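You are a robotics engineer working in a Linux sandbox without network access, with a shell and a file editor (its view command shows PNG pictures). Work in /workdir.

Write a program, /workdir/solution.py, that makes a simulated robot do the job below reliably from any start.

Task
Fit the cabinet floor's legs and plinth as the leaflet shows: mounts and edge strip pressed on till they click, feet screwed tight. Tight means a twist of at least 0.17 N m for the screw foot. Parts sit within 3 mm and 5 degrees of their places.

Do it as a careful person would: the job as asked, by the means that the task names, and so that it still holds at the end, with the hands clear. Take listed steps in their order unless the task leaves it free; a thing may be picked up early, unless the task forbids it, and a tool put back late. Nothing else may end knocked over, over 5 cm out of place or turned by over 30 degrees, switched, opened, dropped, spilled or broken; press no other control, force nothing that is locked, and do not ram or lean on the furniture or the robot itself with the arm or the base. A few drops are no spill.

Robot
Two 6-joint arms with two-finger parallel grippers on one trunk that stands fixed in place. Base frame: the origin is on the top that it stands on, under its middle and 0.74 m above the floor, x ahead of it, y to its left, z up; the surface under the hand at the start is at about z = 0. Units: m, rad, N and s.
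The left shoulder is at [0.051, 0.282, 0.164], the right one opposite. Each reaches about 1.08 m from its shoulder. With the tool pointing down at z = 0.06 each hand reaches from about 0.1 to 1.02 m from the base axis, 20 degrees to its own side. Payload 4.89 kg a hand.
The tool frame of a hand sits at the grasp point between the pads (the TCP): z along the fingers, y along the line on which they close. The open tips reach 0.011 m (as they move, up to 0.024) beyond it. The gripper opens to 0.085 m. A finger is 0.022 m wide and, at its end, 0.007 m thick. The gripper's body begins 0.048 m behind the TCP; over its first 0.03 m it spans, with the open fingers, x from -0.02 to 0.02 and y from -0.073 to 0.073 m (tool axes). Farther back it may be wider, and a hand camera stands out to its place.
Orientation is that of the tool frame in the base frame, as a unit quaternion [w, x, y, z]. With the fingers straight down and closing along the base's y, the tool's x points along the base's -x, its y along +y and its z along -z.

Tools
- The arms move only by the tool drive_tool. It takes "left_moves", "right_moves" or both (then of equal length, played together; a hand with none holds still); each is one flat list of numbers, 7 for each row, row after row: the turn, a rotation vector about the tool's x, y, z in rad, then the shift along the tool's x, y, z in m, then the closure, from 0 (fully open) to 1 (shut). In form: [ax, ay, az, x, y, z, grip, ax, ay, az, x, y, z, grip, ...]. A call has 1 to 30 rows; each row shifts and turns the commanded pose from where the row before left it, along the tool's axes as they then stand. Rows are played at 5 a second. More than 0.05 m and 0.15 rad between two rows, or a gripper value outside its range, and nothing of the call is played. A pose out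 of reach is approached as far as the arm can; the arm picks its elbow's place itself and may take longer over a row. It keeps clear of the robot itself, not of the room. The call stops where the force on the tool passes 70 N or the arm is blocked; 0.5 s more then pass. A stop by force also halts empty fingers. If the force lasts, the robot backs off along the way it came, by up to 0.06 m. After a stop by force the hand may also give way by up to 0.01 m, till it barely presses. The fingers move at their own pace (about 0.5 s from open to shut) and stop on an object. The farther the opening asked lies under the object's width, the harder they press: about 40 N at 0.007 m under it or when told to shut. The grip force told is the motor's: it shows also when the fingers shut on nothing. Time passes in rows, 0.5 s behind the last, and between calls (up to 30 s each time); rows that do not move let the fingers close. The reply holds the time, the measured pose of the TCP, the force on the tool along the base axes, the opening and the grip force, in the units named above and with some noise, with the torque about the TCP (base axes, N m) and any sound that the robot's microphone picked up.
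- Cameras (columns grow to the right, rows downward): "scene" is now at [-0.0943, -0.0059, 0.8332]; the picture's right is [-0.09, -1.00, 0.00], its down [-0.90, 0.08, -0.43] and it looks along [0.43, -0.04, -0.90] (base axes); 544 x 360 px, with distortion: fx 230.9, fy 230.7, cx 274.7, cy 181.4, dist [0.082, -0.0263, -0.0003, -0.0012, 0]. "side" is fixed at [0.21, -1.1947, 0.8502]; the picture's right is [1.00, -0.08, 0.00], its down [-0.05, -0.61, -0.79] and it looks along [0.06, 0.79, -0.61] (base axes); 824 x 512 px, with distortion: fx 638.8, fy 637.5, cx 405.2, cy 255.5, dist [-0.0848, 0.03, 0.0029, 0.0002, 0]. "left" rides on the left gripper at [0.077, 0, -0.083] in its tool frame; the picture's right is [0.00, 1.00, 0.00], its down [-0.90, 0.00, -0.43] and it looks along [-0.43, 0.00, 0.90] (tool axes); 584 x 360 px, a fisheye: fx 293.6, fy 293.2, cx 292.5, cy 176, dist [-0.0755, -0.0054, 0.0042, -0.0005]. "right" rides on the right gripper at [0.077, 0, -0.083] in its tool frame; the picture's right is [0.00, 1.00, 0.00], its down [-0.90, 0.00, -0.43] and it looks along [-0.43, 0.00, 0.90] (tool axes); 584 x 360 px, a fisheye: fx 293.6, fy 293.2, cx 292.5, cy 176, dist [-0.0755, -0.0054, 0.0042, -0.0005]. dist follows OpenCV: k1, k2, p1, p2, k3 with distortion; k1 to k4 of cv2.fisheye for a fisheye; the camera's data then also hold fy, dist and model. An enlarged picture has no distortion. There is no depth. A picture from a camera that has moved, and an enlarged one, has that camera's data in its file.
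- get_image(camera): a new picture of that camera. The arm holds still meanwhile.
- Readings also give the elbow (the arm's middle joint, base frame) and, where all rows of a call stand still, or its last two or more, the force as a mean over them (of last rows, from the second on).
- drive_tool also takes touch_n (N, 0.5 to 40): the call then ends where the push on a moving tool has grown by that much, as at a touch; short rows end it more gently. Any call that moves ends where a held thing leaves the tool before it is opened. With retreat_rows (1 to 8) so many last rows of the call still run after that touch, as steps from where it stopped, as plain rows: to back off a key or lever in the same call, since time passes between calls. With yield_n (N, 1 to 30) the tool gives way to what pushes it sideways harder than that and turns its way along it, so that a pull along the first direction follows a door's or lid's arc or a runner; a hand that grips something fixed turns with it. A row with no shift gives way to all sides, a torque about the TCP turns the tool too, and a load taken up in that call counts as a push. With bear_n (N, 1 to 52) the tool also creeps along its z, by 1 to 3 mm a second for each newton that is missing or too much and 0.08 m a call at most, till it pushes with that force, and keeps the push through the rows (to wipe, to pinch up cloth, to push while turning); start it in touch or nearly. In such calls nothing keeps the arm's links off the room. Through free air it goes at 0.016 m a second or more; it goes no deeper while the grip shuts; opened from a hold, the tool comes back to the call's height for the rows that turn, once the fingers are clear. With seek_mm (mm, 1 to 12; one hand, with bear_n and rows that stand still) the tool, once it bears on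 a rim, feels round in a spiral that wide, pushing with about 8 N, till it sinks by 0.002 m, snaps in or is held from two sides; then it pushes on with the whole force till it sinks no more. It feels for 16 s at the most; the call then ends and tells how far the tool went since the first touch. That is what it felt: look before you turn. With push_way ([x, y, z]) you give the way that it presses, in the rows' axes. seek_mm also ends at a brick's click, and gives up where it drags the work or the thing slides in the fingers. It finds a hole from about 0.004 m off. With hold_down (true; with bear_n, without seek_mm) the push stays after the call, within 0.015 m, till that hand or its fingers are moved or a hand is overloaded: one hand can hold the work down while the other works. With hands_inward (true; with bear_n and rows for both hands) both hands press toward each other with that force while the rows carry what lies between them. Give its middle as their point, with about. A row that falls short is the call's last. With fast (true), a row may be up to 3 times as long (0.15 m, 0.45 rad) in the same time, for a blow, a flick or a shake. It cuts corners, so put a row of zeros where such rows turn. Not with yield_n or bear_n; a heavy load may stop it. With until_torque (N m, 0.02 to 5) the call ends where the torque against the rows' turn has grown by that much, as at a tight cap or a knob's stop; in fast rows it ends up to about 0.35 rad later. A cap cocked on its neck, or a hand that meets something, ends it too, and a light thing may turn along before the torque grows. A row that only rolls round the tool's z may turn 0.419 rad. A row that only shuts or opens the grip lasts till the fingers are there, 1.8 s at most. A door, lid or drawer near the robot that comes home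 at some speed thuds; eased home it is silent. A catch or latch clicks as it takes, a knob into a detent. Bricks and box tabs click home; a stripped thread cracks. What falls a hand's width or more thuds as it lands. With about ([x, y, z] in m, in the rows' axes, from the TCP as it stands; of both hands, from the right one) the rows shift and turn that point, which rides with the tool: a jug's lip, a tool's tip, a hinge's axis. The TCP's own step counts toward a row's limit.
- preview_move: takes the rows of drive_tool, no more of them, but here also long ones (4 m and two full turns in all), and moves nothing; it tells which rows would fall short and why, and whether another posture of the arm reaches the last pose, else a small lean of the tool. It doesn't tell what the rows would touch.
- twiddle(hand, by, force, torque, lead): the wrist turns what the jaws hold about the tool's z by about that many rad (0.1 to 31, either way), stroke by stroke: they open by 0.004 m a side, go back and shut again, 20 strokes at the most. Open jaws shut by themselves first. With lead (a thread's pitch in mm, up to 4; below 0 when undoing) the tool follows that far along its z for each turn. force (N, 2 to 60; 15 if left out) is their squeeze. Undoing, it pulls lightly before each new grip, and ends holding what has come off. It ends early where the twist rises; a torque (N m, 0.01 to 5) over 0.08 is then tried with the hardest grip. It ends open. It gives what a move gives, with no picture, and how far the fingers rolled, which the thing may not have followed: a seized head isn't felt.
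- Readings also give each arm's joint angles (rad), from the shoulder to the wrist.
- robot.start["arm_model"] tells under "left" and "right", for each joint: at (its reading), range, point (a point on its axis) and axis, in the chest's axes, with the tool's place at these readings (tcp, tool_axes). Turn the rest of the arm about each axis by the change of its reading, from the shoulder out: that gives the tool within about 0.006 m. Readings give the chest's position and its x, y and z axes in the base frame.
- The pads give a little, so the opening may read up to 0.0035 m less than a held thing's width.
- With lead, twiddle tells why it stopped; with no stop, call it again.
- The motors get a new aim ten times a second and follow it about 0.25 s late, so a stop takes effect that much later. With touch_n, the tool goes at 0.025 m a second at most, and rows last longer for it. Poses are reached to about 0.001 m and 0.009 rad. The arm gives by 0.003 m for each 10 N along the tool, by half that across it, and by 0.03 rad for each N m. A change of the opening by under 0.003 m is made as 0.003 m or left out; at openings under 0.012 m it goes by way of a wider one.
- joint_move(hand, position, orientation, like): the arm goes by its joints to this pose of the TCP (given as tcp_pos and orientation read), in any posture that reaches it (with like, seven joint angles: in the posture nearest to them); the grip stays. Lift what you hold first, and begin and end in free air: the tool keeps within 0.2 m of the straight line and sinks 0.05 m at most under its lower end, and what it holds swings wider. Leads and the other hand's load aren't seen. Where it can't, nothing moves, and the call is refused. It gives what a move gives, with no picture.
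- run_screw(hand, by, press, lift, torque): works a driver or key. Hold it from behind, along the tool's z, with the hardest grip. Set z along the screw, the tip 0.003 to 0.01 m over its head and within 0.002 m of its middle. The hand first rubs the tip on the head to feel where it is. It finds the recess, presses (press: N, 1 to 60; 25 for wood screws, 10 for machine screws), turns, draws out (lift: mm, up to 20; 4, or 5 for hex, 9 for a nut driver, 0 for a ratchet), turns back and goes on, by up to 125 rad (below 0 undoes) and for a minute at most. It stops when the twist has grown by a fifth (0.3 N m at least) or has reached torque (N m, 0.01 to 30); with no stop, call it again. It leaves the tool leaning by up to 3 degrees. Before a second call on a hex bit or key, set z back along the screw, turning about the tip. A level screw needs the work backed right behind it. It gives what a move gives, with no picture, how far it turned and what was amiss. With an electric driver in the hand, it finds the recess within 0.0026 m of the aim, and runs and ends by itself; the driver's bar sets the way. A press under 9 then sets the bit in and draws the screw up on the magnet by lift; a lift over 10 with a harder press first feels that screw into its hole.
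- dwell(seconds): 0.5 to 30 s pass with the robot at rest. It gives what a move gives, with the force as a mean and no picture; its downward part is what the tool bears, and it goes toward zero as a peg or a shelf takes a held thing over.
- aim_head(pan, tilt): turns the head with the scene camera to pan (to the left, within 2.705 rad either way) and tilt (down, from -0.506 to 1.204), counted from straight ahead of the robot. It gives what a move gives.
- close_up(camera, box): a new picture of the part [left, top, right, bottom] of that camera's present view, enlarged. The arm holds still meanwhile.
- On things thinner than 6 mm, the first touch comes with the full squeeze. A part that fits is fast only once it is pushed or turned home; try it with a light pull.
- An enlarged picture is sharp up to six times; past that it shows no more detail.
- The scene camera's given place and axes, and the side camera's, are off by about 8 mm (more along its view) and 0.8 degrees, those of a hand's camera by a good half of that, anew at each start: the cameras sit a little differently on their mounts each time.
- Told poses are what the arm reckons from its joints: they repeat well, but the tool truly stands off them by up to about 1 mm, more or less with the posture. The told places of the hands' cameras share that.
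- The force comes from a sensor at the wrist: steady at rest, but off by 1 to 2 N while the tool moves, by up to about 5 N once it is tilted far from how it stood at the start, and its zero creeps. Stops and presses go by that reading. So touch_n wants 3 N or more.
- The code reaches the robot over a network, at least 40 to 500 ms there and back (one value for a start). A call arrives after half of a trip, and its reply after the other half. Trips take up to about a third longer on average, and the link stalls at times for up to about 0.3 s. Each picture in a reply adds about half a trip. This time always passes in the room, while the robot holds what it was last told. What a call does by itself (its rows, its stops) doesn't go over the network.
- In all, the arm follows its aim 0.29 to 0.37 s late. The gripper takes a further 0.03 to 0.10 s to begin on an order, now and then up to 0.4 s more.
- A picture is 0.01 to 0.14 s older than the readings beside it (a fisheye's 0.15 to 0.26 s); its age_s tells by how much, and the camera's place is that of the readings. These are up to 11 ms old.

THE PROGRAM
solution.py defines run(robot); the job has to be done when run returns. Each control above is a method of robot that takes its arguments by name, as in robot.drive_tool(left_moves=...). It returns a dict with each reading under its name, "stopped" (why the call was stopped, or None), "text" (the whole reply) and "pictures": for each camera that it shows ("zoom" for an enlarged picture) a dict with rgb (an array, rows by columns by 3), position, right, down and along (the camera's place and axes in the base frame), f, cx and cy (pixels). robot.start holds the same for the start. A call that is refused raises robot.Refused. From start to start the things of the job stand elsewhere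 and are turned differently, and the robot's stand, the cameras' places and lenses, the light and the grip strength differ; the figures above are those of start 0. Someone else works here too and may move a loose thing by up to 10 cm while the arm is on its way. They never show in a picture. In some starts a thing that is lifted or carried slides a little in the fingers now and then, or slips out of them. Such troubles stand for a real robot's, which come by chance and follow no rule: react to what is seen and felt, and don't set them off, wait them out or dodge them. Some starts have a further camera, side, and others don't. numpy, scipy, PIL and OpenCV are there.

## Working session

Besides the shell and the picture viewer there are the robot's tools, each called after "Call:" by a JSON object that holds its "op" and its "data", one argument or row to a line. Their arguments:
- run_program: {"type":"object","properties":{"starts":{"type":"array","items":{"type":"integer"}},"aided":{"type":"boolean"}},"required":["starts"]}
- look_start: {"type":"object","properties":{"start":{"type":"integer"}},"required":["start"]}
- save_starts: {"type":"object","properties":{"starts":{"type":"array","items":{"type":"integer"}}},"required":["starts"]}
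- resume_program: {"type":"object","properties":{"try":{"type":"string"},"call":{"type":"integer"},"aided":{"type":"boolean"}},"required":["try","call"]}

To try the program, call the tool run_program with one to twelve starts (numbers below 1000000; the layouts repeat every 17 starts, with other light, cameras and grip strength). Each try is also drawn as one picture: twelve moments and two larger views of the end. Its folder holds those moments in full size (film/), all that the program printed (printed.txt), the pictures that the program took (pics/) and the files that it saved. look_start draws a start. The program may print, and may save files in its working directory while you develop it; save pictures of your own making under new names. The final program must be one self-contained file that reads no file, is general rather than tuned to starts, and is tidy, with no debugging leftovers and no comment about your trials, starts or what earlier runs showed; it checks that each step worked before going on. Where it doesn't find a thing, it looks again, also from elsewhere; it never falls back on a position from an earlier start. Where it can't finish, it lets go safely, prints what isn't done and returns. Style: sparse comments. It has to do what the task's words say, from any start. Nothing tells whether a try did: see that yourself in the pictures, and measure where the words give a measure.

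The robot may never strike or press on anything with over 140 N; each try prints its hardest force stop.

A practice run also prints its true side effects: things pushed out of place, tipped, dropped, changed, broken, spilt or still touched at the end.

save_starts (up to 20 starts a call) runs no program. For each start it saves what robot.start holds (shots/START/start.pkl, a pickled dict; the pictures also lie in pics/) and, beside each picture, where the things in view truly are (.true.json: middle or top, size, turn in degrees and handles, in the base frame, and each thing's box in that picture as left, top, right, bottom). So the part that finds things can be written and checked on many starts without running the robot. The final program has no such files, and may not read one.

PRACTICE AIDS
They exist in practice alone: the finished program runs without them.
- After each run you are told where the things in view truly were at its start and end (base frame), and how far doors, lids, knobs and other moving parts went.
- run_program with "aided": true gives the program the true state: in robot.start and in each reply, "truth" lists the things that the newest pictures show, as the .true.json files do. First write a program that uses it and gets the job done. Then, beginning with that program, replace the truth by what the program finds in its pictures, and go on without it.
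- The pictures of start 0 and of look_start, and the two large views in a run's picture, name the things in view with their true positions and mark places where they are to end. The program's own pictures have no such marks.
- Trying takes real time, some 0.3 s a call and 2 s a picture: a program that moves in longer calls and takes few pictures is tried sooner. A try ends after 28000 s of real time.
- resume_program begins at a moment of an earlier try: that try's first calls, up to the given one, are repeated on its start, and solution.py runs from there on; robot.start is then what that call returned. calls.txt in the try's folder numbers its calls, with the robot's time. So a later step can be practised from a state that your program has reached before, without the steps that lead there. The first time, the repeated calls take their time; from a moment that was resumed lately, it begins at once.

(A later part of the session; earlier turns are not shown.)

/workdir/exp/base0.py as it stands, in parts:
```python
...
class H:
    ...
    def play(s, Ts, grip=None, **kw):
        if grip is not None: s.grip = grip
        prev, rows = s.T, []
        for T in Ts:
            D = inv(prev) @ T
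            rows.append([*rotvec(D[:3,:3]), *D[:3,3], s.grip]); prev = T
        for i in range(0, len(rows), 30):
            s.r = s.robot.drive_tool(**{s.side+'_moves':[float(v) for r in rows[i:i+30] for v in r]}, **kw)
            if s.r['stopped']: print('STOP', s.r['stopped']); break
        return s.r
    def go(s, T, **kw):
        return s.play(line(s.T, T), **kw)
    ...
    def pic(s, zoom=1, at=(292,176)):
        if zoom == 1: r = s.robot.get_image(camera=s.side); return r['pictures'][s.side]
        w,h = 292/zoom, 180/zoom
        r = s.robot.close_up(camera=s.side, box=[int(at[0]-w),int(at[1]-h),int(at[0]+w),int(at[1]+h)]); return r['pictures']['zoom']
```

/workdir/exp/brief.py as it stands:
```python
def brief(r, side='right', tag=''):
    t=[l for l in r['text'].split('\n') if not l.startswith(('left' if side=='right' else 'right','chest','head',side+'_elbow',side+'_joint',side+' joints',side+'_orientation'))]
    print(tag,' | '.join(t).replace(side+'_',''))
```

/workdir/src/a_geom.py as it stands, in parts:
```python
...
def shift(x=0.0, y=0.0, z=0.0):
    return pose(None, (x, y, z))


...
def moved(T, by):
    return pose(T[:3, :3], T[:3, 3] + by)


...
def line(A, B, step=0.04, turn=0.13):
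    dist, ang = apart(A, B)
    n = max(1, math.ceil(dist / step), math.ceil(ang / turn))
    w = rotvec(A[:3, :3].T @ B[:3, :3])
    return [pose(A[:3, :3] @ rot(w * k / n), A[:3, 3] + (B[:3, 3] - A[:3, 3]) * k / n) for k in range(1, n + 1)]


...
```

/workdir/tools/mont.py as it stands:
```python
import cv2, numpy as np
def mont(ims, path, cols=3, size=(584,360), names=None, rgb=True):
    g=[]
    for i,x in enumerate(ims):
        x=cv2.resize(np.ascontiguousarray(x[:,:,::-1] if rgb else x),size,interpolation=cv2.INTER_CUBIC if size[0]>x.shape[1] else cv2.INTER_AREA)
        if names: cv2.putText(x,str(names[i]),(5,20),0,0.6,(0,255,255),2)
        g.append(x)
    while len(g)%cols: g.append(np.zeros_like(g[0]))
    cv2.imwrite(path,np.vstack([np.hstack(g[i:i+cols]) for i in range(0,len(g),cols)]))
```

Call:
{"op": "resume_program", "data": {
  "try": "007_start0",
  "call": 53
}}

```text
start 0: the program ran to its end; ended at 190 s after 48 calls; force stops 0; side effects: none; picture: runs/008_start0/film.png
truly, at the start (base frame, m): cabinet floor panel middle [0.275, -0.049, 0.012], turned -8.0 degrees; plinth clip middle [0.429, 0.306, 0.015], turned -164.0 degrees; plinth clip middle [0.437, -0.383, 0.015], turned -164.0 degrees; plinth board middle [0.34, 0.16, 0.047], turned 0.0 degrees; leg mount middle [0.503, 0.247, 0.02], turned -124.0 degrees; screw foot middle [0.469, 0.4, 0.028], turned 24.0 degrees; leg mount middle [0.172, -0.38, 0.02], turned -93.0 degrees; screw foot middle [0.369, -0.521, 0.028], turned 119.0 degrees; leg mount middle [0.226, 0.416, 0.02], turned -164.0 degrees; screw foot middle [0.329, 0.388, 0.028], turned 80.0 degrees; leg mount middle [0.399, -0.238, 0.032], turned 7.0 degrees; screw foot middle [0.223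, -0.479, 0.028], turned 49.0 degrees; plinth edge strip middle [0.272, -0.261, 0.008], turned -170.0 degrees; leaflet middle [0.638, -0.111, 0.133], turned -95.0 degrees; taped screw carton middle [0.71, -0.6, 0.03], turned -98.0 degrees
truly, at the end (base frame, m): cabinet floor panel middle [0.282, -0.041, 0.012], turned -14.0 degrees; plinth clip middle [0.429, 0.306, 0.015], turned -164.0 degrees; plinth clip middle [0.437, -0.383, 0.015], turned -164.0 degrees; plinth board middle [0.34, 0.16, 0.047], turned 0.0 degrees; leg mount middle [0.503, 0.247, 0.02], turned -124.0 degrees; screw foot middle [0.469, 0.4, 0.028], turned 24.0 degrees; leg mount middle [0.172, -0.38, 0.02], turned -93.0 degrees; screw foot middle [0.371, -0.117, 0.083], turned -148.0 degrees; leg mount middle [0.226, 0.416, 0.02], turned -164.0 degrees; screw foot middle [0.329, 0.388, 0.028], turned 80.0 degrees; leg mount middle [0.371, -0.117, 0.041], turned 165.0 degrees; screw foot middle [0.223, -0.479, 0.028], turned 49.0 degrees; plinth edge strip middle [0.269, -0.261, 0.008], turned -170.0 degrees; leaflet middle [0.638, -0.111, 0.133], turned -95.0 degrees
.3718, -0.1175, 0.122] | force: [1.3, 0.3, 0.1] | mean force: [0.78, 0.24, 0.27] | torque: [-0.06, -0.05, 0.0] | finger_gap: 0.0516 | grip_force: 39.5 | heard: pop
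turn time: 142.8 | tcp_pos: [0.3712, -0.1175, 0.1206] | force: [-0.1, -0.6, 3.6] | torque: [-0.21, 0.08, 0.01] | finger_gap: 0.0516 | grip_force: 39.0
turn time: 145.5 | tcp_pos: [0.3711, -0.1171, 0.1195] | force: [1.2, -0.6, 3.2] | torque: [0.04, 0.17, 0.02] | finger_gap: 0.0516 | grip_force: 40.0
regrip time: 153.0 | tcp_pos: [0.3716, -0.117, 0.119] | force: [0.5, -0.2, 0.0] | mean force: [0.34, -0.18, 0.29] | torque: [0.02, 0.11, -0.02] | finger_gap: 0.0516 | grip_force: 39.6
turn time: 155.6 | tcp_pos: [0.3719, -0.1175, 0.1178] | force: [0.2, -1.1, 3.0] | torque: [0.04, 0.1, 0.04] | finger_gap: 0.0516 | grip_force: 39.4
turn time: 158.3 | tcp_pos: [0.3713, -0.1175, 0.1164] | force: [-0.4, -4.3, 4.0] | torque: [0.08, 0.05, 0.02] | finger_gap: 0.0516 | grip_force: 39.4
regrip time: 166.1 | tcp_pos: [0.3714, -0.1169, 0.1169] | force: [0.5, -1.2, 3.0] | mean force: [0.72, -1.05, 2.28] | torque: [0.07, 0.17, -0.02] | finger_gap: 0.0516 | grip_force: 39.2
turn time: 168.7 | tcp_pos: [0.3717, -0.1175, 0.1156] | force: [-0.4, -3.9, 4.2] | torque: [0.02, 0.12, 0.05] | finger_gap: 0.0516 | grip_force: 39.0
turn time: 171.4 | tcp_pos: [0.3708, -0.1177, 0.1143] | force: [0.0, -3.2, 1.2] | torque: [-0.1, 0.09, 0.03] | finger_gap: 0.0516 | grip_force: 39.5
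regrip time: 178.8 | tcp_pos: [0.3713, -0.1168, 0.1146] | force: [0.2, 0.4, 0.5] | mean force: [0.4, 0.57, 0.62] | torque: [-0.06, 0.06, -0.01] | finger_gap: 0.0508 | grip_force: 39.8
turn time: 181.5 | tcp_pos: [0.3719, -0.1179, 0.1132] | force: [3.5, -3.1, 2.4] | torque: [-0.21, 0.21, 0.03] | finger_gap: 0.0508 | grip_force: 39.5
STOP stopped in row 5 (right hand): the torque grew by the amount asked; the commanded pose is now the measured one
turn time: 183.3 | tcp_pos: [0.3709, -0.1176, 0.1125] | force: [-1.4, 1.2, 0.9] | torque: [0.14, 0.07, -0.24] | finger_gap: 0.0512 | grip_force: 39.7 | stopped in row 5 (right hand): the torque grew by the amount asked; the commanded pose is now the measured one
 time: 185.5 | tcp_pos: [0.3709, -0.1176, 0.1125] | force: [-1.3, 1.7, 0.7] | mean force: [-1.27, 1.5, 0.67] | torque: [0.11, 0.17, -0.23] | finger_gap: 0.0512 | grip_force: 39.5
 time: 187.4 | tcp_pos: [0.3717, -0.1187, 0.1128] | force: [0.4, -0.1, 0.2] | mean force: [0.21, 0.23, 0.29] | torque: [0.0, 0.09, -0.01] | finger_gap: 0.0636 | grip_force: 0.2
```

```bash
cd /workdir; D=$(ls -d runs/* | tail -1); echo $D; python3 - $D <<'E'
import sys,pickle; sys.path.insert(0,'tools')
from mont import mont
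d=pickle.load(open(sys.argv[1]+'/e5.pkl','rb'))
k=list(d)
mont([d[x]['rgb'][::-1,::-1] for x in k],'v/a.png',4,(400,400),names=k)
E
```

```text
runs/008_start0
```

View /workdir/v/a.png

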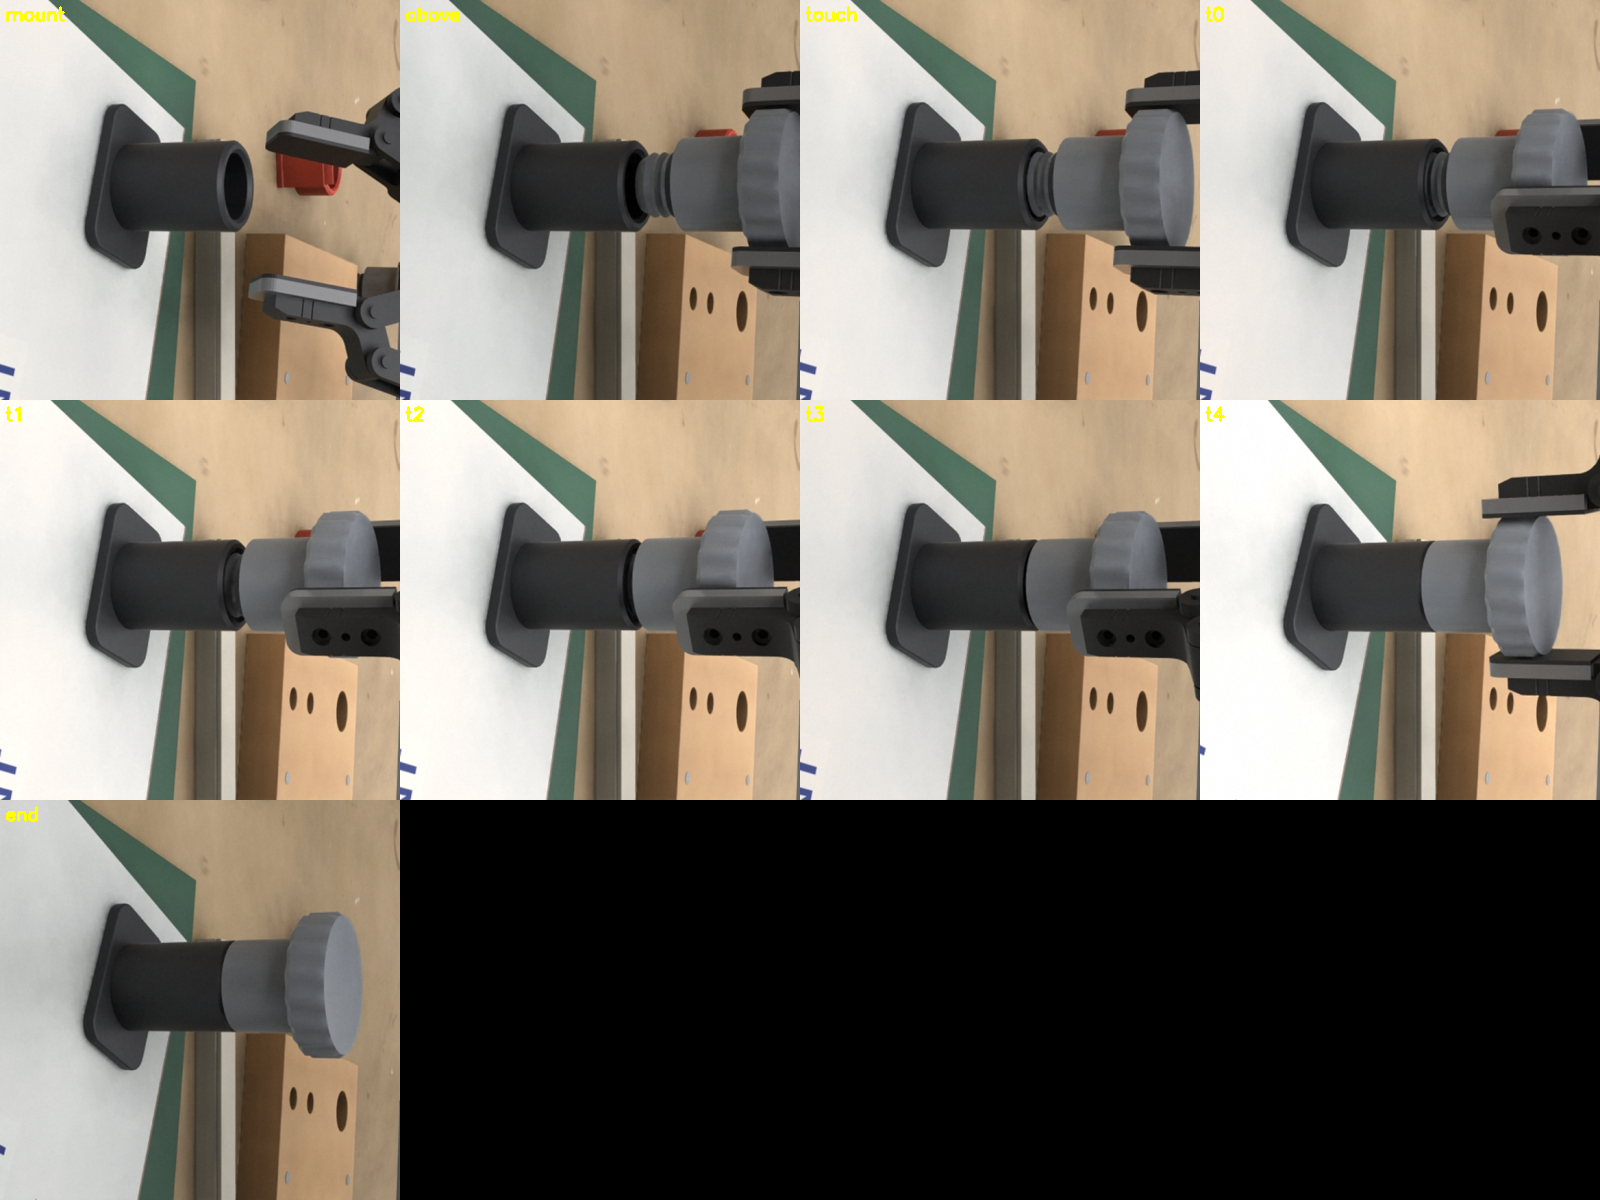

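```bash
cd /workdir; cut -c1-250 runs/008_start0/printed.txt | head -10; python3 - <<'E'
import sys,pickle,numpy as np,cv2; sys.path.insert(0,'tools')
from mont import mont
d=pickle.load(open('runs/008_start0/e5.pkl','rb'))
k=list(d)
mont([np.rot90(d[x]['rgb'][::-1,::-1][130:410,110:230]) for x in k],'v/a.png',3,(560,240),names=k)
E
```

```text
 time: 110.7 | tcp_pos: [0.3685, -0.5204, 0.0575] | force: [0.9, -0.4, 0.1] | torque: [0.03, 0.15, 0.03] | finger_gap: 0.0764 | grip_force: 0.1
foot grip time: 113.0 | tcp_pos: [0.3685, -0.5206, 0.0579] | force: [0.1, 0.1, 3.1] | mean force: [0.31, -0.06, 2.15] | torque: [0.03, 0.1, 0.0] | finger_gap: 0.0516 | grip_force: 40.4
aim [ 0.371 -0.117  0.113]
STOP stopped in row 9 (right hand): the force on the tool changed by as much as was asked; the commanded pose now lies on the row's line, as far along as the tool got
foot down time: 124.6 | tcp_pos: [0.3716, -0.1174, 0.125] | force: [0.6, 0.0, 1.0] | torque: [0.0, 0.02, -0.03] | finger_gap: 0.0516 | grip_force: 39.2 | stopped in row 9 (right hand): the force on the tool changed by as much as was asked; the comman
bear time: 127.5 | tcp_pos: [0.3716, -0.1174, 0.125] | force: [0.0, 0.0, 4.0] | mean force: [-0.03, -0.16, 3.93] | torque: [-0.02, 0.06, -0.04] | finger_gap: 0.0512 | grip_force: 39.3
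turn time: 130.1 | tcp_pos: [0.3718, -0.1174, 0.1241] | force: [0.2, -0.4, 2.8] | torque: [0.03, 0.05, 0.06] | finger_gap: 0.0512 | grip_force: 39.9
turn time: 132.9 | tcp_pos: [0.3713, -0.1174, 0.1226] | force: [0.3, -0.3, 3.5] | torque: [-0.07, 0.11, 0.03] | finger_gap: 0.0512 | grip_force: 39.7
regrip time: 140.2 | tcp_pos: [0.3718, -0.1175, 0.122] | force: [1.3, 0.3, 0.1] | mean force: [0.78, 0.24, 0.27] | torque: [-0.06, -0.05, 0.0] | finger_gap: 0.0516 | grip_force: 39.5 | heard: pop
turn time: 142.8 | tcp_pos: [0.3712, -0.1175, 0.1206] | force: [-0.1, -0.6, 3.6] | torque: [-0.21, 0.08, 0.01] | finger_gap: 0.0516 | grip_force: 39.0
```

View /workdir/v/a.png

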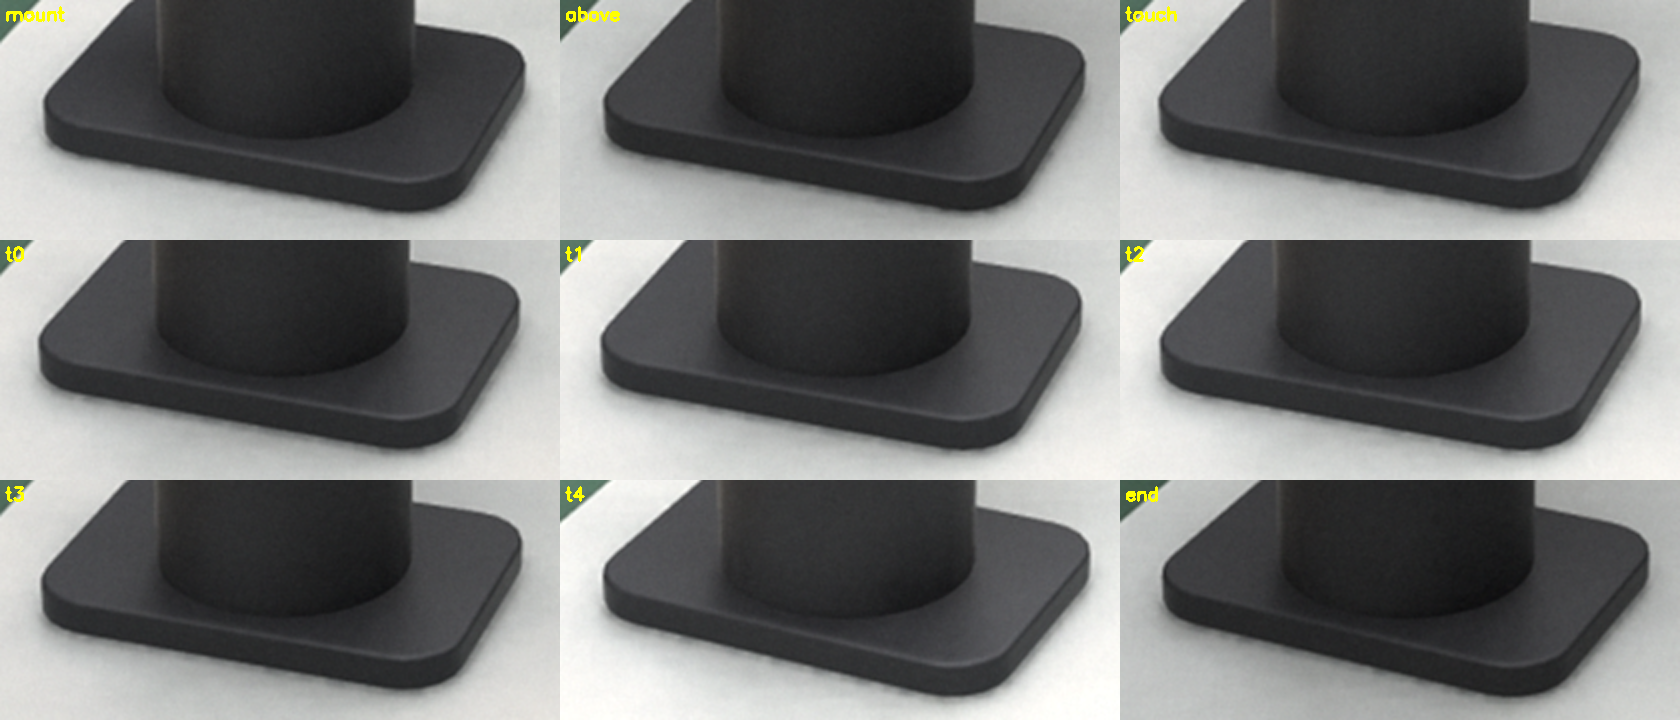

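```bash
cd /workdir; tail -4 runs/008_start0/calls.txt
cat > exp/e6.py <<'E'
def run(robot):
    R, L = H(robot,'right'), H(robot,'left')
    out={}
    def obs(n): out[n]=L.pic(5)
    R.grip=0.3
    for g in (0.3,0.335,0.37,0.405,0.44): brief(R.play([R.T]*1,grip=g),tag='close')
    T0=R.T
    for i in range(4):
        brief(R.play([moved(R.T,Z*0.001)]*3),tag='pull')
    obs('pull')
    brief(R.play([moved(R.T,-Z*0.001*k) for k in range(1,5)]),tag='back')
    R.play([R.T]*2,grip=1)
    for f in (10,20,30,40): brief(R.play([R.T]*6,bear_n=f),tag='bear')
    obs('pressed')
    brief(R.play([R.T]*8,bear_n=2),tag='bear')
    for i in range(5):
        brief(R.play([moved(R.T,Z*0.001)]*3),tag='pull')
    obs('pull2')
    pickle.dump(out, open('e5.pkl','wb'))
E
cat src/a_geom.py exp/base0.py exp/brief.py exp/e6.py > solution.py
```

```text
98 185.5 s drive_tool
99 187.4 s drive_tool
100 189.0 s drive_tool
101 189.4 s close_up
```

Call:
{"op": "resume_program", "data": {
  "try": "008_start0",
  "call": 99
}}

```text
start 0: the program ran to its end; ended at 230 s after 24 calls; force stops 0; side effects: pl foot1 is still touched; picture: runs/009_start0/film.png
truly, at the start (base frame, m): cabinet floor panel middle [0.275, -0.049, 0.012], turned -8.0 degrees; plinth clip middle [0.429, 0.306, 0.015], turned -164.0 degrees; plinth clip middle [0.437, -0.383, 0.015], turned -164.0 degrees; plinth board middle [0.34, 0.16, 0.047], turned 0.0 degrees; leg mount middle [0.503, 0.247, 0.02], turned -124.0 degrees; screw foot middle [0.469, 0.4, 0.028], turned 24.0 degrees; leg mount middle [0.172, -0.38, 0.02], turned -93.0 degrees; screw foot middle [0.369, -0.521, 0.028], turned 119.0 degrees; leg mount middle [0.226, 0.416, 0.02], turned -164.0 degrees; screw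 foot middle [0.329, 0.388, 0.028], turned 80.0 degrees; leg mount middle [0.399, -0.238, 0.032], turned 7.0 degrees; screw foot middle [0.223, -0.479, 0.028], turned 49.0 degrees; plinth edge strip middle [0.272, -0.261, 0.008], turned -170.0 degrees; leaflet middle [0.638, -0.111, 0.133], turned -95.0 degrees; taped screw carton middle [0.71, -0.6, 0.03], turned -98.0 degrees
truly, at the end (base frame, m): cabinet floor panel middle [0.283, -0.041, 0.013], turned -14.0 degrees; plinth clip middle [0.429, 0.306, 0.015], turned -164.0 degrees; plinth clip middle [0.437, -0.383, 0.015], turned -164.0 degrees; plinth board middle [0.34, 0.16, 0.047], turned 0.0 degrees; leg mount middle [0.503, 0.247, 0.02], turned -124.0 degrees; screw foot middle [0.469, 0.4, 0.028], turned 24.0 degrees; leg mount middle [0.172, -0.38, 0.02], turned -93.0 degrees; screw foot middle [0.372, -0.117, 0.084], turned -149.0 degrees; leg mount middle [0.226, 0.416, 0.02], turned -164.0 degrees; screw foot middle [0.329, 0.388, 0.028], turned 80.0 degrees; leg mount middle [0.372, -0.117, 0.042], turned 165.0 degrees; screw foot middle [0.223, -0.479, 0.028], turned 49.0 degrees; plinth edge strip middle [0.269, -0.261, 0.008], turned -170.0 degrees; leaflet middle [0.638, -0.111, 0.133], turned -95.0 degrees
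rce: [-0.4, 0.9, -3.2] | mean force: [-0.43, 0.72, -3.14] | torque: [-0.01, -0.07, 0.05] | finger_gap: 0.0512 | grip_force: 19.3
pull time: 202.4 | tcp_pos: [0.3712, -0.1182, 0.1155] | force: [-0.2, 0.4, -5.6] | mean force: [-0.27, 0.62, -5.55] | torque: [0.0, -0.09, 0.02] | finger_gap: 0.0512 | grip_force: 19.2
pull time: 204.1 | tcp_pos: [0.3711, -0.1182, 0.1158] | force: [-0.1, 0.5, -6.0] | mean force: [-0.16, 0.53, -5.85] | torque: [0.01, -0.08, 0.01] | finger_gap: 0.0512 | grip_force: 19.0
back time: 206.5 | tcp_pos: [0.3721, -0.1189, 0.1129] | force: [1.9, -2.7, -2.8] | torque: [0.1, -0.01, 0.07] | finger_gap: 0.0512 | grip_force: 19.3
bear time: 210.2 | tcp_pos: [0.3723, -0.1185, 0.1127] | force: [-0.1, -2.8, 9.6] | mean force: [-0.24, -3.22, 9.53] | torque: [-0.04, 0.14, 0.02] | finger_gap: 0.0512 | grip_force: 38.9
bear time: 212.4 | tcp_pos: [0.3723, -0.1184, 0.1127] | force: [-2.4, -4.1, 20.2] | mean force: [-2.11, -4.04, 18.85] | torque: [-0.07, 0.23, 0.0] | finger_gap: 0.0512 | grip_force: 38.4
bear time: 214.7 | tcp_pos: [0.3724, -0.1183, 0.1124] | force: [-5.5, -6.2, 30.8] | mean force: [-4.87, -5.72, 28.85] | torque: [-0.04, 0.2, 0.02] | finger_gap: 0.0512 | grip_force: 38.8
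bear time: 216.9 | tcp_pos: [0.3723, -0.1179, 0.1054] | force: [-5.3, -5.4, 32.4] | mean force: [-5.74, -5.88, 32.62] | torque: [0.0, 0.24, 0.17] | finger_gap: 0.0508 | grip_force: 38.6
bear time: 220.2 | tcp_pos: [0.3722, -0.1179, 0.1053] | force: [2.6, -1.9, 2.2] | mean force: [1.66, -2.21, 5.52] | torque: [0.09, -0.01, 0.17] | finger_gap: 0.0508 | grip_force: 37.4
pull time: 222.7 | tcp_pos: [0.3722, -0.1179, 0.1053] | force: [0.3, -1.4, 3.2] | mean force: [0.75, -0.99, 0.96] | torque: [0.21, 0.11, 0.24] | finger_gap: 0.0508 | grip_force: 38.0
pull time: 224.4 | tcp_pos: [0.3722, -0.1179, 0.1053] | force: [1.0, -0.9, 0.4] | mean force: [0.83, -0.77, 0.86] | torque: [0.17, 0.13, 0.23] | finger_gap: 0.0508 | grip_force: 37.8
pull time: 226.0 | tcp_pos: [0.372, -0.118, 0.1053] | force: [0.6, -0.8, -2.7] | mean force: [0.99, -0.74, -2.28] | torque: [0.14, 0.12, 0.2] | finger_gap: 0.0508 | grip_force: 38.0
pull time: 227.8 | tcp_pos: [0.3715, -0.1177, 0.1059] | force: [-0.5, -0.1, -4.0] | mean force: [-0.49, -0.3, -3.93] | torque: [0.12, 0.03, 0.16] | finger_gap: 0.0508 | grip_force: 37.7
pull time: 229.5 | tcp_pos: [0.3713, -0.1177, 0.1064] | force: [-1.0, 0.5, -4.4] | mean force: [-1.01, 0.38, -4.45] | torque: [0.04, -0.04, 0.15] | finger_gap: 0.0508 | grip_force: 37.6
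```

```bash
cd /workdir; D=$(ls -d runs/* | tail -1); echo $D; cut -c1-250 $D/printed.txt | head -12; python3 - $D <<'E'
import sys,pickle; sys.path.insert(0,'tools')
from mont import mont
d=pickle.load(open(sys.argv[1]+'/e5.pkl','rb'))
k=list(d)
mont([d[x]['rgb'][::-1,::-1] for x in k],'v/a.png',3,(500,500),names=k)
E
```

```text
runs/009_start0
close time: 189.3 | tcp_pos: [0.3719, -0.1188, 0.1124] | force: [0.2, 0.0, 0.2] | mean force: [0.45, 0.04, 0.2] | torque: [0.0, 0.05, -0.01] | finger_gap: 0.0595 | grip_force: 0.1
close time: 191.2 | tcp_pos: [0.3719, -0.1188, 0.1124] | force: [0.6, 0.2, 0.1] | mean force: [0.47, 0.04, 0.2] | torque: [-0.03, 0.11, 0.0] | finger_gap: 0.0564 | grip_force: 0.0
close time: 193.2 | tcp_pos: [0.3719, -0.1188, 0.1124] | force: [0.5, -0.2, 0.1] | mean force: [0.45, 0.04, 0.18] | torque: [0.01, 0.09, -0.01] | finger_gap: 0.0536 | grip_force: 0.0
close time: 195.1 | tcp_pos: [0.3716, -0.1189, 0.1123] | force: [-1.5, -0.8, 0.8] | mean force: [-0.99, -0.47, 0.64] | torque: [0.0, 0.08, 0.0] | finger_gap: 0.0512 | grip_force: 1.0
close time: 196.5 | tcp_pos: [0.3717, -0.1186, 0.1125] | force: [-0.4, -3.1, 0.8] | mean force: [-0.96, -2.68, 0.94] | torque: [-0.01, 0.08, 0.01] | finger_gap: 0.0512 | grip_force: 19.2
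pull time: 199.1 | tcp_pos: [0.3713, -0.1185, 0.1132] | force: [-0.1, 0.1, -2.5] | mean force: [0.24, -0.34, -0.94] | torque: [0.03, -0.01, 0.02] | finger_gap: 0.0512 | grip_force: 19.2
pull time: 200.7 | tcp_pos: [0.3712, -0.1184, 0.1139] | force: [-0.4, 0.9, -3.2] | mean force: [-0.43, 0.72, -3.14] | torque: [-0.01, -0.07, 0.05] | finger_gap: 0.0512 | grip_force: 19.3
pull time: 202.4 | tcp_pos: [0.3712, -0.1182, 0.1155] | force: [-0.2, 0.4, -5.6] | mean force: [-0.27, 0.62, -5.55] | torque: [0.0, -0.09, 0.02] | finger_gap: 0.0512 | grip_force: 19.2
pull time: 204.1 | tcp_pos: [0.3711, -0.1182, 0.1158] | force: [-0.1, 0.5, -6.0] | mean force: [-0.16, 0.53, -5.85] | torque: [0.01, -0.08, 0.01] | finger_gap: 0.0512 | grip_force: 19.0
back time: 206.5 | tcp_pos: [0.3721, -0.1189, 0.1129] | force: [1.9, -2.7, -2.8] | torque: [0.1, -0.01, 0.07] | finger_gap: 0.0512 | grip_force: 19.3
bear time: 210.2 | tcp_pos: [0.3723, -0.1185, 0.1127] | force: [-0.1, -2.8, 9.6] | mean force: [-0.24, -3.22, 9.53] | torque: [-0.04, 0.14, 0.02] | finger_gap: 0.0512 | grip_force: 38.9
bear time: 212.4 | tcp_pos: [0.3723, -0.1184, 0.1127] | force: [-2.4, -4.1, 20.2] | mean force: [-2.11, -4.04, 18.85] | torque: [-0.07, 0.23, 0.0] | finger_gap: 0.0512 | grip_force: 38.4
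```

View /workdir/v/a.png

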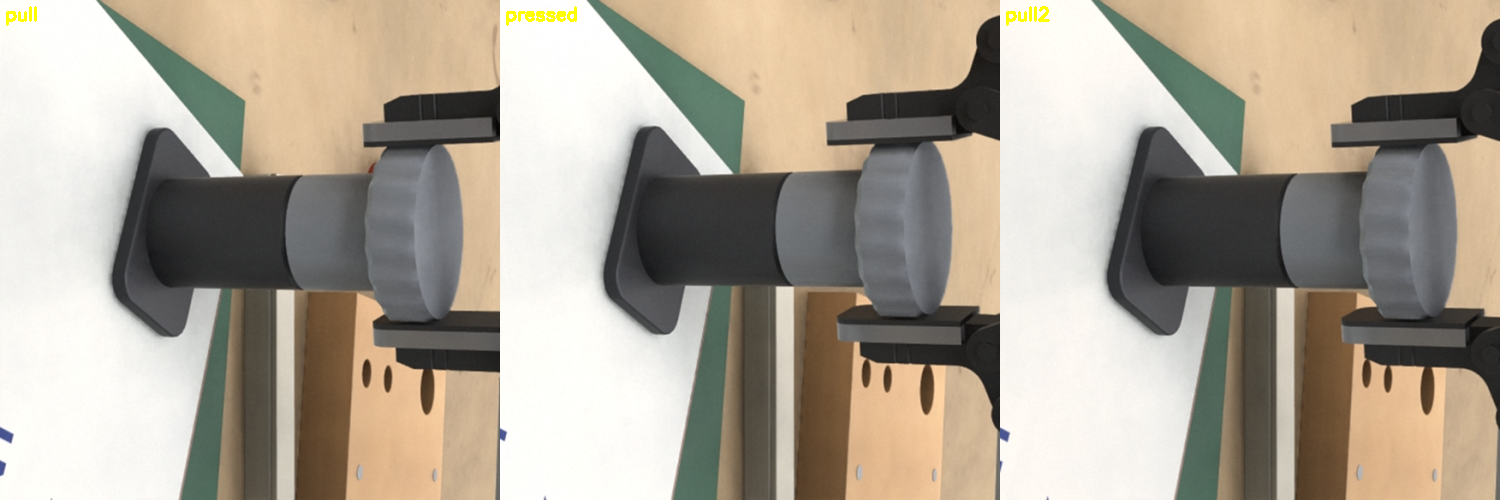

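```bash
cd /workdir; python3 - <<'E'
import sys,pickle,numpy as np,cv2
d=pickle.load(open('runs/008_start0/e5.pkl','rb')); d.update(pickle.load(open('runs/009_start0/e5.pkl','rb')))
g={k:d[k]['rgb'][::-1,::-1].astype(np.float32).mean(2) for k in d}
def sh(a,b,box):
    x0,y0,x1,y1=box; W=np.array([[1,0,x0],[0,1,y0]],np.float32)
    try: _,W=cv2.findTransformECC(np.ascontiguousarray(a[y0:y1,x0:x1]),b,W,cv2.MOTION_TRANSLATION,(3,100,1e-6))
    except cv2.error: return (9,9)
    return (W[:,2]-[x0,y0]).round(2)
ks=list(g)
for a,b in zip(ks,ks[1:]):
    print(b.ljust(8),'flange c1',sh(g[a],g[b],(135,140,200,190)),'c2',sh(g[a],g[b],(115,330,175,385)),'c3',sh(g[a],g[b],(170,360,230,400)),'panel corner',sh(g[a],g[b],(235,160,290,200)),'text',sh(g[a],g[b],(0,470,40,580)))
print(d['t0']['f']/0.36/1000,'px/mm')
E
```

```text
above    flange c1 [ 0.24 -0.21] c2 [0.1  0.07] c3 [0.85 0.09] panel corner [0.72 0.14] text [ 0.73 -0.19]
touch    flange c1 [ 0.54 -2.32] c2 [ 0.8  -2.72] c3 [ 0.9  -2.66] panel corner [ 0.28 -2.72] text [ 1.7  -2.31]
t0       flange c1 [-0.13 -0.04] c2 [-0.06 -0.04] c3 [-0.31 -0.02] panel corner [-0.08 -0.06] text [-0.08 -0.05]
t1       flange c1 [-0.03  0.92] c2 [-0.15  1.13] c3 [-0.03  1.04] panel corner [0.05 0.15] text [0.06 0.08]
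t2       flange c1 [-0.23 -0.3 ] c2 [ 0.04 -0.54] c3 [-0.28 -0.57] panel corner [-0.02 -0.42] text [ 0.01 -0.43]
t3       flange c1 [0.27 0.73] c2 [0.17 0.6 ] c3 [0.19 0.6 ] panel corner [0.18 0.78] text [0.15 0.47]
t4       flange c1 [3.27 1.2 ] c2 [-2.32 -1.73] c3 [-4.18  3.61] panel corner [-3.02  8.73] text (9, 9)
end      flange c1 [-0.05 -0.42] c2 [-0.14 -0.19] c3 [-0.17 -0.22] panel corner [-0.02 -0.43] text [-1.56 -0.65]
pull     flange c1 [10.39 -1.79] c2 [ 9.19 -1.33] c3 [ 9.61 -1.21] panel corner [  0.89 -13.91] text [ 7.59 -0.76]
pressed  flange c1 [-11.32  -1.87] c2 [-9.65 -2.47] c3 [-9.92 -2.83] panel corner [-6.94  3.34] text [-7.76 -2.59]
pull2    flange c1 [5.05 0.52] c2 [4.25 0.83] c3 [4.15 0.95] panel corner [ 0.89 -4.47] text [3.46 0.86]
3.9766666666666666 px/mm
```

```bash
cd /workdir; cat > exp/e7.py <<'E'
def run(robot):
    R, L = H(robot,'right'), H(robot,'left')
    out={}
    def obs(n): out[n]=L.pic(5)
    R.grip=0.25
    T0=R.T
    def press(tag):
        R.play([R.T]*2,grip=0.25); R.go(moved(T0,Z*0.035)); R.play([R.T]*3,grip=1.0)
        R.play(line(R.T,moved(T0,Z*0.015),0.002),touch_n=4)
        for f in (35,52): brief(R.play([R.T]*6,bear_n=f),tag=tag)
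        obs(tag)
        R.go(moved(T0,Z*0.035)); R.play([R.T]*3,grip=0.25)
    obs('0')
    press('press0')
    for k,off in enumerate((0.0008,-0.0015,0.0015,-0.003)):
        R.go(T0@shift(y=off)); brief(R.play([R.T]*3,grip=1.0),tag='jolt %g'%off); brief(R.play([R.T]*3,grip=0.25),tag='open'); obs('j%d'%k)
    press('press1')
    pickle.dump(out, open('e5.pkl','wb'))
E
cat src/a_geom.py exp/base0.py exp/brief.py exp/e7.py > solution.py
```

```text
(no output)
```

Call:
{"op": "resume_program", "data": {
  "try": "008_start0",
  "call": 99
}}

```text
start 0: the program ran to its end; ended at 244 s after 35 calls; force stops 0; side effects: none; picture: runs/010_start0/film.png
truly, at the start (base frame, m): cabinet floor panel middle [0.275, -0.049, 0.012], turned -8.0 degrees; plinth clip middle [0.429, 0.306, 0.015], turned -164.0 degrees; plinth clip middle [0.437, -0.383, 0.015], turned -164.0 degrees; plinth board middle [0.34, 0.16, 0.047], turned 0.0 degrees; leg mount middle [0.503, 0.247, 0.02], turned -124.0 degrees; screw foot middle [0.469, 0.4, 0.028], turned 24.0 degrees; leg mount middle [0.172, -0.38, 0.02], turned -93.0 degrees; screw foot middle [0.369, -0.521, 0.028], turned 119.0 degrees; leg mount middle [0.226, 0.416, 0.02], turned -164.0 degrees; screw foot middle [0.329, 0.388, 0.028], turned 80.0 degrees; leg mount middle [0.399, -0.238, 0.032], turned 7.0 degrees; screw foot middle [0.223, -0.479, 0.028], turned 49.0 degrees; plinth edge strip middle [0.272, -0.261, 0.008], turned -170.0 degrees; leaflet middle [0.638, -0.111, 0.133], turned -95.0 degrees; taped screw carton middle [0.71, -0.6, 0.03], turned -98.0 degrees
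truly, at the end (base frame, m): cabinet floor panel middle [0.282, -0.042, 0.012], turned -15.0 degrees; plinth clip middle [0.429, 0.306, 0.015], turned -164.0 degrees; plinth clip middle [0.437, -0.383, 0.015], turned -164.0 degrees; plinth board middle [0.34, 0.16, 0.047], turned 0.0 degrees; leg mount middle [0.503, 0.247, 0.02], turned -124.0 degrees; screw foot middle [0.469, 0.4, 0.028], turned 24.0 degrees; leg mount middle [0.172, -0.38, 0.02], turned -93.0 degrees; screw foot middle [0.371, -0.119, 0.083], turned -149.0 degrees; leg mount middle [0.226, 0.416, 0.02], turned -164.0 degrees; screw foot middle [0.329, 0.388, 0.028], turned 80.0 degrees; leg mount middle [0.371, -0.119, 0.041], turned 165.0 degrees; screw foot middle [0.223, -0.479, 0.028], turned 49.0 degrees; plinth edge strip middle [0.269, -0.261, 0.008], turned -170.0 degrees; leaflet middle [0.638, -0.111, 0.133], turned -95.0 degrees
mmanded pose now lies on the row's line, as far along as the tool got
press0 time: 197.9 | tcp_pos: [0.3724, -0.1179, 0.1345] | force: [-8.0, -4.2, 34.1] | mean force: [-6.47, -3.28, 27.95] | torque: [-0.19, 0.28, 0.0] | finger_gap: 0.0 | grip_force: 29.9 | heard: pop
press0 time: 200.2 | tcp_pos: [0.3725, -0.1179, 0.1345] | force: [-12.2, -6.6, 52.5] | mean force: [-11.45, -6.19, 49.64] | torque: [-0.27, 0.39, 0.04] | finger_gap: 0.0 | grip_force: 30.4
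jolt 0.0008 time: 207.6 | tcp_pos: [0.3718, -0.1197, 0.1063] | force: [0.6, -0.8, 2.9] | mean force: [0.92, -0.53, 2.2] | torque: [0.09, 0.15, 0.0] | finger_gap: 0.0512 | grip_force: 39.7
open time: 209.4 | tcp_pos: [0.3718, -0.1197, 0.1052] | force: [1.0, -0.5, 0.3] | mean force: [0.86, -0.71, 0.9] | torque: [0.07, 0.14, -0.02] | finger_gap: 0.0643 | grip_force: 0.0
jolt -0.0015 time: 213.2 | tcp_pos: [0.371, -0.1191, 0.1132] | force: [3.6, -0.4, 1.5] | mean force: [2.71, -0.1, 1.05] | torque: [-0.02, 0.13, -0.04] | finger_gap: 0.0512 | grip_force: 39.1
open time: 215.1 | tcp_pos: [0.3699, -0.119, 0.1123] | force: [0.5, -0.1, -0.6] | mean force: [0.88, 0.05, -0.26] | torque: [0.01, 0.09, -0.01] | finger_gap: 0.0636 | grip_force: 0.0
jolt 0.0015 time: 218.9 | tcp_pos: [0.3733, -0.1184, 0.1131] | force: [0.0, 0.5, 0.3] | mean force: [-0.73, 0.15, 0.9] | torque: [-0.1, 0.03, -0.01] | finger_gap: 0.0512 | grip_force: 39.7
open time: 220.7 | tcp_pos: [0.3733, -0.1184, 0.1131] | force: [0.3, 0.8, -0.1] | mean force: [0.25, 0.62, 0.15] | torque: [-0.12, 0.05, -0.02] | finger_gap: 0.0636 | grip_force: 0.1
jolt -0.003 time: 224.4 | tcp_pos: [0.3706, -0.1198, 0.1133] | force: [3.3, -0.5, 1.8] | mean force: [3.09, -0.3, 1.51] | torque: [0.0, 0.15, -0.03] | finger_gap: 0.0512 | grip_force: 39.7
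open time: 226.6 | tcp_pos: [0.3694, -0.1195, 0.1125] | force: [0.8, -0.5, 0.0] | mean force: [1.51, -0.41, 0.37] | torque: [0.07, 0.13, 0.01] | finger_gap: 0.0636 | grip_force: 0.2
STOP stopped in row 9 (right hand): the force on the tool changed by as much as was asked; the commanded pose now lies on the row's line, as far along as the tool got
press1 time: 237.0 | tcp_pos: [0.3726, -0.1186, 0.1343] | force: [-8.1, -4.7, 35.1] | mean force: [-6.58, -3.84, 28.59] | torque: [-0.1, 0.24, 0.01] | finger_gap: 0.0 | grip_force: 30.1
press1 time: 239.3 | tcp_pos: [0.3725, -0.1186, 0.1343] | force: [-11.3, -6.2, 50.7] | mean force: [-10.87, -6.46, 49.15] | torque: [-0.17, 0.32, 0.03] | finger_gap: 0.0 | grip_force: 29.5 | heard: pop
```

```bash
cd /workdir; D=$(ls -d runs/* | tail -1); echo $D; cut -c1-250 $D/printed.txt | head -8; cat > exp/ecc.py <<'E'
import sys,pickle,numpy as np,cv2
d=pickle.load(open(sys.argv[1]+'/e5.pkl','rb'))
g={k:d[k]['rgb'][::-1,::-1].astype(np.float32).mean(2) for k in d}
def sh(a,b,box):
    x0,y0,x1,y1=box; W=np.array([[1,0,x0],[0,1,y0]],np.float32)
    try: _,W=cv2.findTransformECC(np.ascontiguousarray(a[y0:y1,x0:x1]),b,W,cv2.MOTION_TRANSLATION,(3,100,1e-6))
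    except cv2.error: return (9,9)
    return (W[:,2]-[x0,y0]).round(2)
ks=list(g)
for a,b in zip(ks,ks[1:]):
    print(b.ljust(8),'flange c1',sh(g[a],g[b],(135,140,200,190)),'c2',sh(g[a],g[b],(115,330,175,385)),'c3',sh(g[a],g[b],(170,360,230,400)),'panel edges',sh(g[a],g[b],(215,120,270,170)),sh(g[a],g[b],(225,420,260,470)))
E
python3 exp/ecc.py $D
```

```text
runs/010_start0
STOP stopped in row 9 (right hand): the force on the tool changed by as much as was asked; the commanded pose now lies on the row's line, as far along as the tool got
press0 time: 197.9 | tcp_pos: [0.3724, -0.1179, 0.1345] | force: [-8.0, -4.2, 34.1] | mean force: [-6.47, -3.28, 27.95] | torque: [-0.19, 0.28, 0.0] | finger_gap: 0.0 | grip_force: 29.9 | heard: pop
press0 time: 200.2 | tcp_pos: [0.3725, -0.1179, 0.1345] | force: [-12.2, -6.6, 52.5] | mean force: [-11.45, -6.19, 49.64] | torque: [-0.27, 0.39, 0.04] | finger_gap: 0.0 | grip_force: 30.4
jolt 0.0008 time: 207.6 | tcp_pos: [0.3718, -0.1197, 0.1063] | force: [0.6, -0.8, 2.9] | mean force: [0.92, -0.53, 2.2] | torque: [0.09, 0.15, 0.0] | finger_gap: 0.0512 | grip_force: 39.7
open time: 209.4 | tcp_pos: [0.3718, -0.1197, 0.1052] | force: [1.0, -0.5, 0.3] | mean force: [0.86, -0.71, 0.9] | torque: [0.07, 0.14, -0.02] | finger_gap: 0.0643 | grip_force: 0.0
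jolt -0.0015 time: 213.2 | tcp_pos: [0.371, -0.1191, 0.1132] | force: [3.6, -0.4, 1.5] | mean force: [2.71, -0.1, 1.05] | torque: [-0.02, 0.13, -0.04] | finger_gap: 0.0512 | grip_force: 39.1
open time: 215.1 | tcp_pos: [0.3699, -0.119, 0.1123] | force: [0.5, -0.1, -0.6] | mean force: [0.88, 0.05, -0.26] | torque: [0.01, 0.09, -0.01] | finger_gap: 0.0636 | grip_force: 0.0
jolt 0.0015 time: 218.9 | tcp_pos: [0.3733, -0.1184, 0.1131] | force: [0.0, 0.5, 0.3] | mean force: [-0.73, 0.15, 0.9] | torque: [-0.1, 0.03, -0.01] | finger_gap: 0.0512 | grip_force: 39.7
press0   flange c1 [-1.21 -0.44] c2 [-0.94 -0.52] c3 [-0.75 -0.5 ] panel edges [0.12 1.34] [-1.74  5.68]
j0       flange c1 [ 1.03 -0.42] c2 [ 1.  -0.4] c3 [ 0.9  -0.54] panel edges [ 0.87 -0.51] [0.18 3.56]
j1       flange c1 [0.59 1.81] c2 [0.54 1.81] c3 [0.37 1.64] panel edges [-0.71  0.34] [0.22 3.01]
j2       flange c1 [-1.33 -8.82] c2 [-0.8  -8.67] c3 [-0.46 -8.61] panel edges [ 4.84 -2.04] [-2.04  1.94]
j3       flange c1 [ 3.17 10.85] c2 [ 2.71 10.34] c3 [ 1.78 10.22] panel edges [-2.    5.72] [-0.3  18.96]
press1   flange c1 [-1.16 -0.15] c2 [-0.88 -0.3 ] c3 [-0.75 -0.2 ] panel edges [-1.43 -0.55] [-0.64 -0.23]
```

```bash
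cd /workdir; cat > exp/e8.py <<'E'
def run(robot):
    R, L = H(robot,'right'), H(robot,'left')
    play=R.play
    def loud(*a,**k):
        r=play(*a,**k)
        if 'heard' in r['text']: brief(r,tag='   HEARD %s'%k)
        return r
    R.play=loud
    R.grip=0.25
    T0=R.T
    R.go(moved(T0,Z*0.035)); R.play([R.T]*3,grip=1.0)
    for i in range(3): r=robot.dwell(seconds=20); print('dwell',r.get('heard'))
    for k,off in enumerate([(0,0),(0,0),(0,0),(0.012,0),(-0.012,0)]):
        T=moved(T0,[*off,0]); R.go(moved(T,Z*0.028))
        R.play(line(R.T,moved(T,Z*0.015),0.002),touch_n=4)
        print('press',k,off)
        for f in (10,20,30,40,50): r=R.play([R.T]*4,bear_n=f)
        r=robot.dwell(seconds=5); print('dwell',r.get('heard'),r['right_force'])
        R.play([moved(R.T,Z*0.002*i) for i in range(1,12)])
E
cat src/a_geom.py exp/base0.py exp/brief.py exp/e8.py | sed "s/if s.r\['stopped'\]: print('STOP', s.r\['stopped'\]); break/if s.r['stopped']: break/" > solution.py
```

```text
(no output)
```

Call:
{"op": "resume_program", "data": {
  "try": "008_start0",
  "call": 99
}}

```text
start 0: the program ran to its end; ended at 362 s after 50 calls; force stops 0; side effects: none; picture: runs/011_start0/film.png
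truly, at the start (base frame, m): cabinet floor panel middle [0.275, -0.049, 0.012], turned -8.0 degrees; plinth clip middle [0.429, 0.306, 0.015], turned -164.0 degrees; plinth clip middle [0.437, -0.383, 0.015], turned -164.0 degrees; plinth board middle [0.34, 0.16, 0.047], turned 0.0 degrees; leg mount middle [0.503, 0.247, 0.02], turned -124.0 degrees; screw foot middle [0.469, 0.4, 0.028], turned 24.0 degrees; leg mount middle [0.172, -0.38, 0.02], turned -93.0 degrees; screw foot middle [0.369, -0.521, 0.028], turned 119.0 degrees; leg mount middle [0.226, 0.416, 0.02], turned -164.0 degrees; screw foot middle [0.329, 0.388, 0.028], turned 80.0 degrees; leg mount middle [0.399, -0.238, 0.032], turned 7.0 degrees; screw foot middle [0.223, -0.479, 0.028], turned 49.0 degrees; plinth edge strip middle [0.272, -0.261, 0.008], turned -170.0 degrees; leaflet middle [0.638, -0.111, 0.133], turned -95.0 degrees; taped screw carton middle [0.71, -0.6, 0.03], turned -98.0 degrees
truly, at the end (base frame, m): cabinet floor panel middle [0.282, -0.041, 0.012], turned -14.0 degrees; plinth clip middle [0.429, 0.306, 0.015], turned -164.0 degrees; plinth clip middle [0.437, -0.383, 0.015], turned -164.0 degrees; plinth board middle [0.34, 0.16, 0.047], turned 0.0 degrees; leg mount middle [0.503, 0.247, 0.02], turned -124.0 degrees; screw foot middle [0.469, 0.4, 0.028], turned 24.0 degrees; leg mount middle [0.172, -0.38, 0.02], turned -93.0 degrees; screw foot middle [0.372, -0.117, 0.083], turned -148.0 degrees; leg mount middle [0.226, 0.416, 0.02], turned -164.0 degrees; screw foot middle [0.329, 0.388, 0.028], turned 80.0 degrees; leg mount middle [0.372, -0.117, 0.041], turned 166.0 degrees; screw foot middle [0.223, -0.479, 0.028], turned 49.0 degrees; plinth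 edge strip middle [0.269, -0.261, 0.008], turned -170.0 degrees; leaflet middle [0.638, -0.111, 0.133], turned -95.0 degrees
dwell None
dwell None
dwell None
press 0 (0, 0)
   HEARD {'bear_n': 40} time: 264.0 | tcp_pos: [0.3716, -0.1188, 0.1345] | force: [-9.2, -5.4, 40.6] | mean force: [-8.86, -5.19, 38.63] | torque: [-0.11, 0.32, 0.0] | finger_gap: 0.0 | grip_force: 29.5 | heard: pop
dwell None [-10.1, -6.6, 48.1]
   HEARD {} time: 275.1 | tcp_pos: [0.372, -0.1189, 0.1377] | force: [0.2, -0.8, -0.5] | torque: [0.11, 0.03, -0.02] | finger_gap: 0.0 | grip_force: 32.4 | heard: snap
press 1 (0, 0)
   HEARD {'bear_n': 40} time: 285.7 | tcp_pos: [0.3719, -0.1189, 0.1345] | force: [-8.9, -5.2, 40.4] | mean force: [-8.32, -4.98, 38.45] | torque: [-0.13, 0.34, 0.03] | finger_gap: 0.0 | grip_force: 29.8 | heard: pop
dwell None [-10.1, -6.4, 50.6]
   HEARD {} time: 296.7 | tcp_pos: [0.3719, -0.1188, 0.1378] | force: [0.6, -0.1, 0.1] | torque: [0.03, 0.1, -0.01] | finger_gap: 0.0 | grip_force: 31.7 | heard: snap
press 2 (0, 0)
dwell None [-11.0, -6.0, 48.1]
press 3 (0.012, 0)
   HEARD {'bear_n': 50} time: 331.1 | tcp_pos: [0.3842, -0.1192, 0.1346] | force: [-8.7, -7.5, 51.6] | mean force: [-7.98, -7.05, 48.84] | torque: [-0.12, 0.43, 0.02] | finger_gap: 0.0 | grip_force: 29.8 | heard: pop
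dwell None [-8.4, -7.3, 51.7]
press 4 (-0.012, 0)
dwell None [-10.7, -7.6, 48.7]
```

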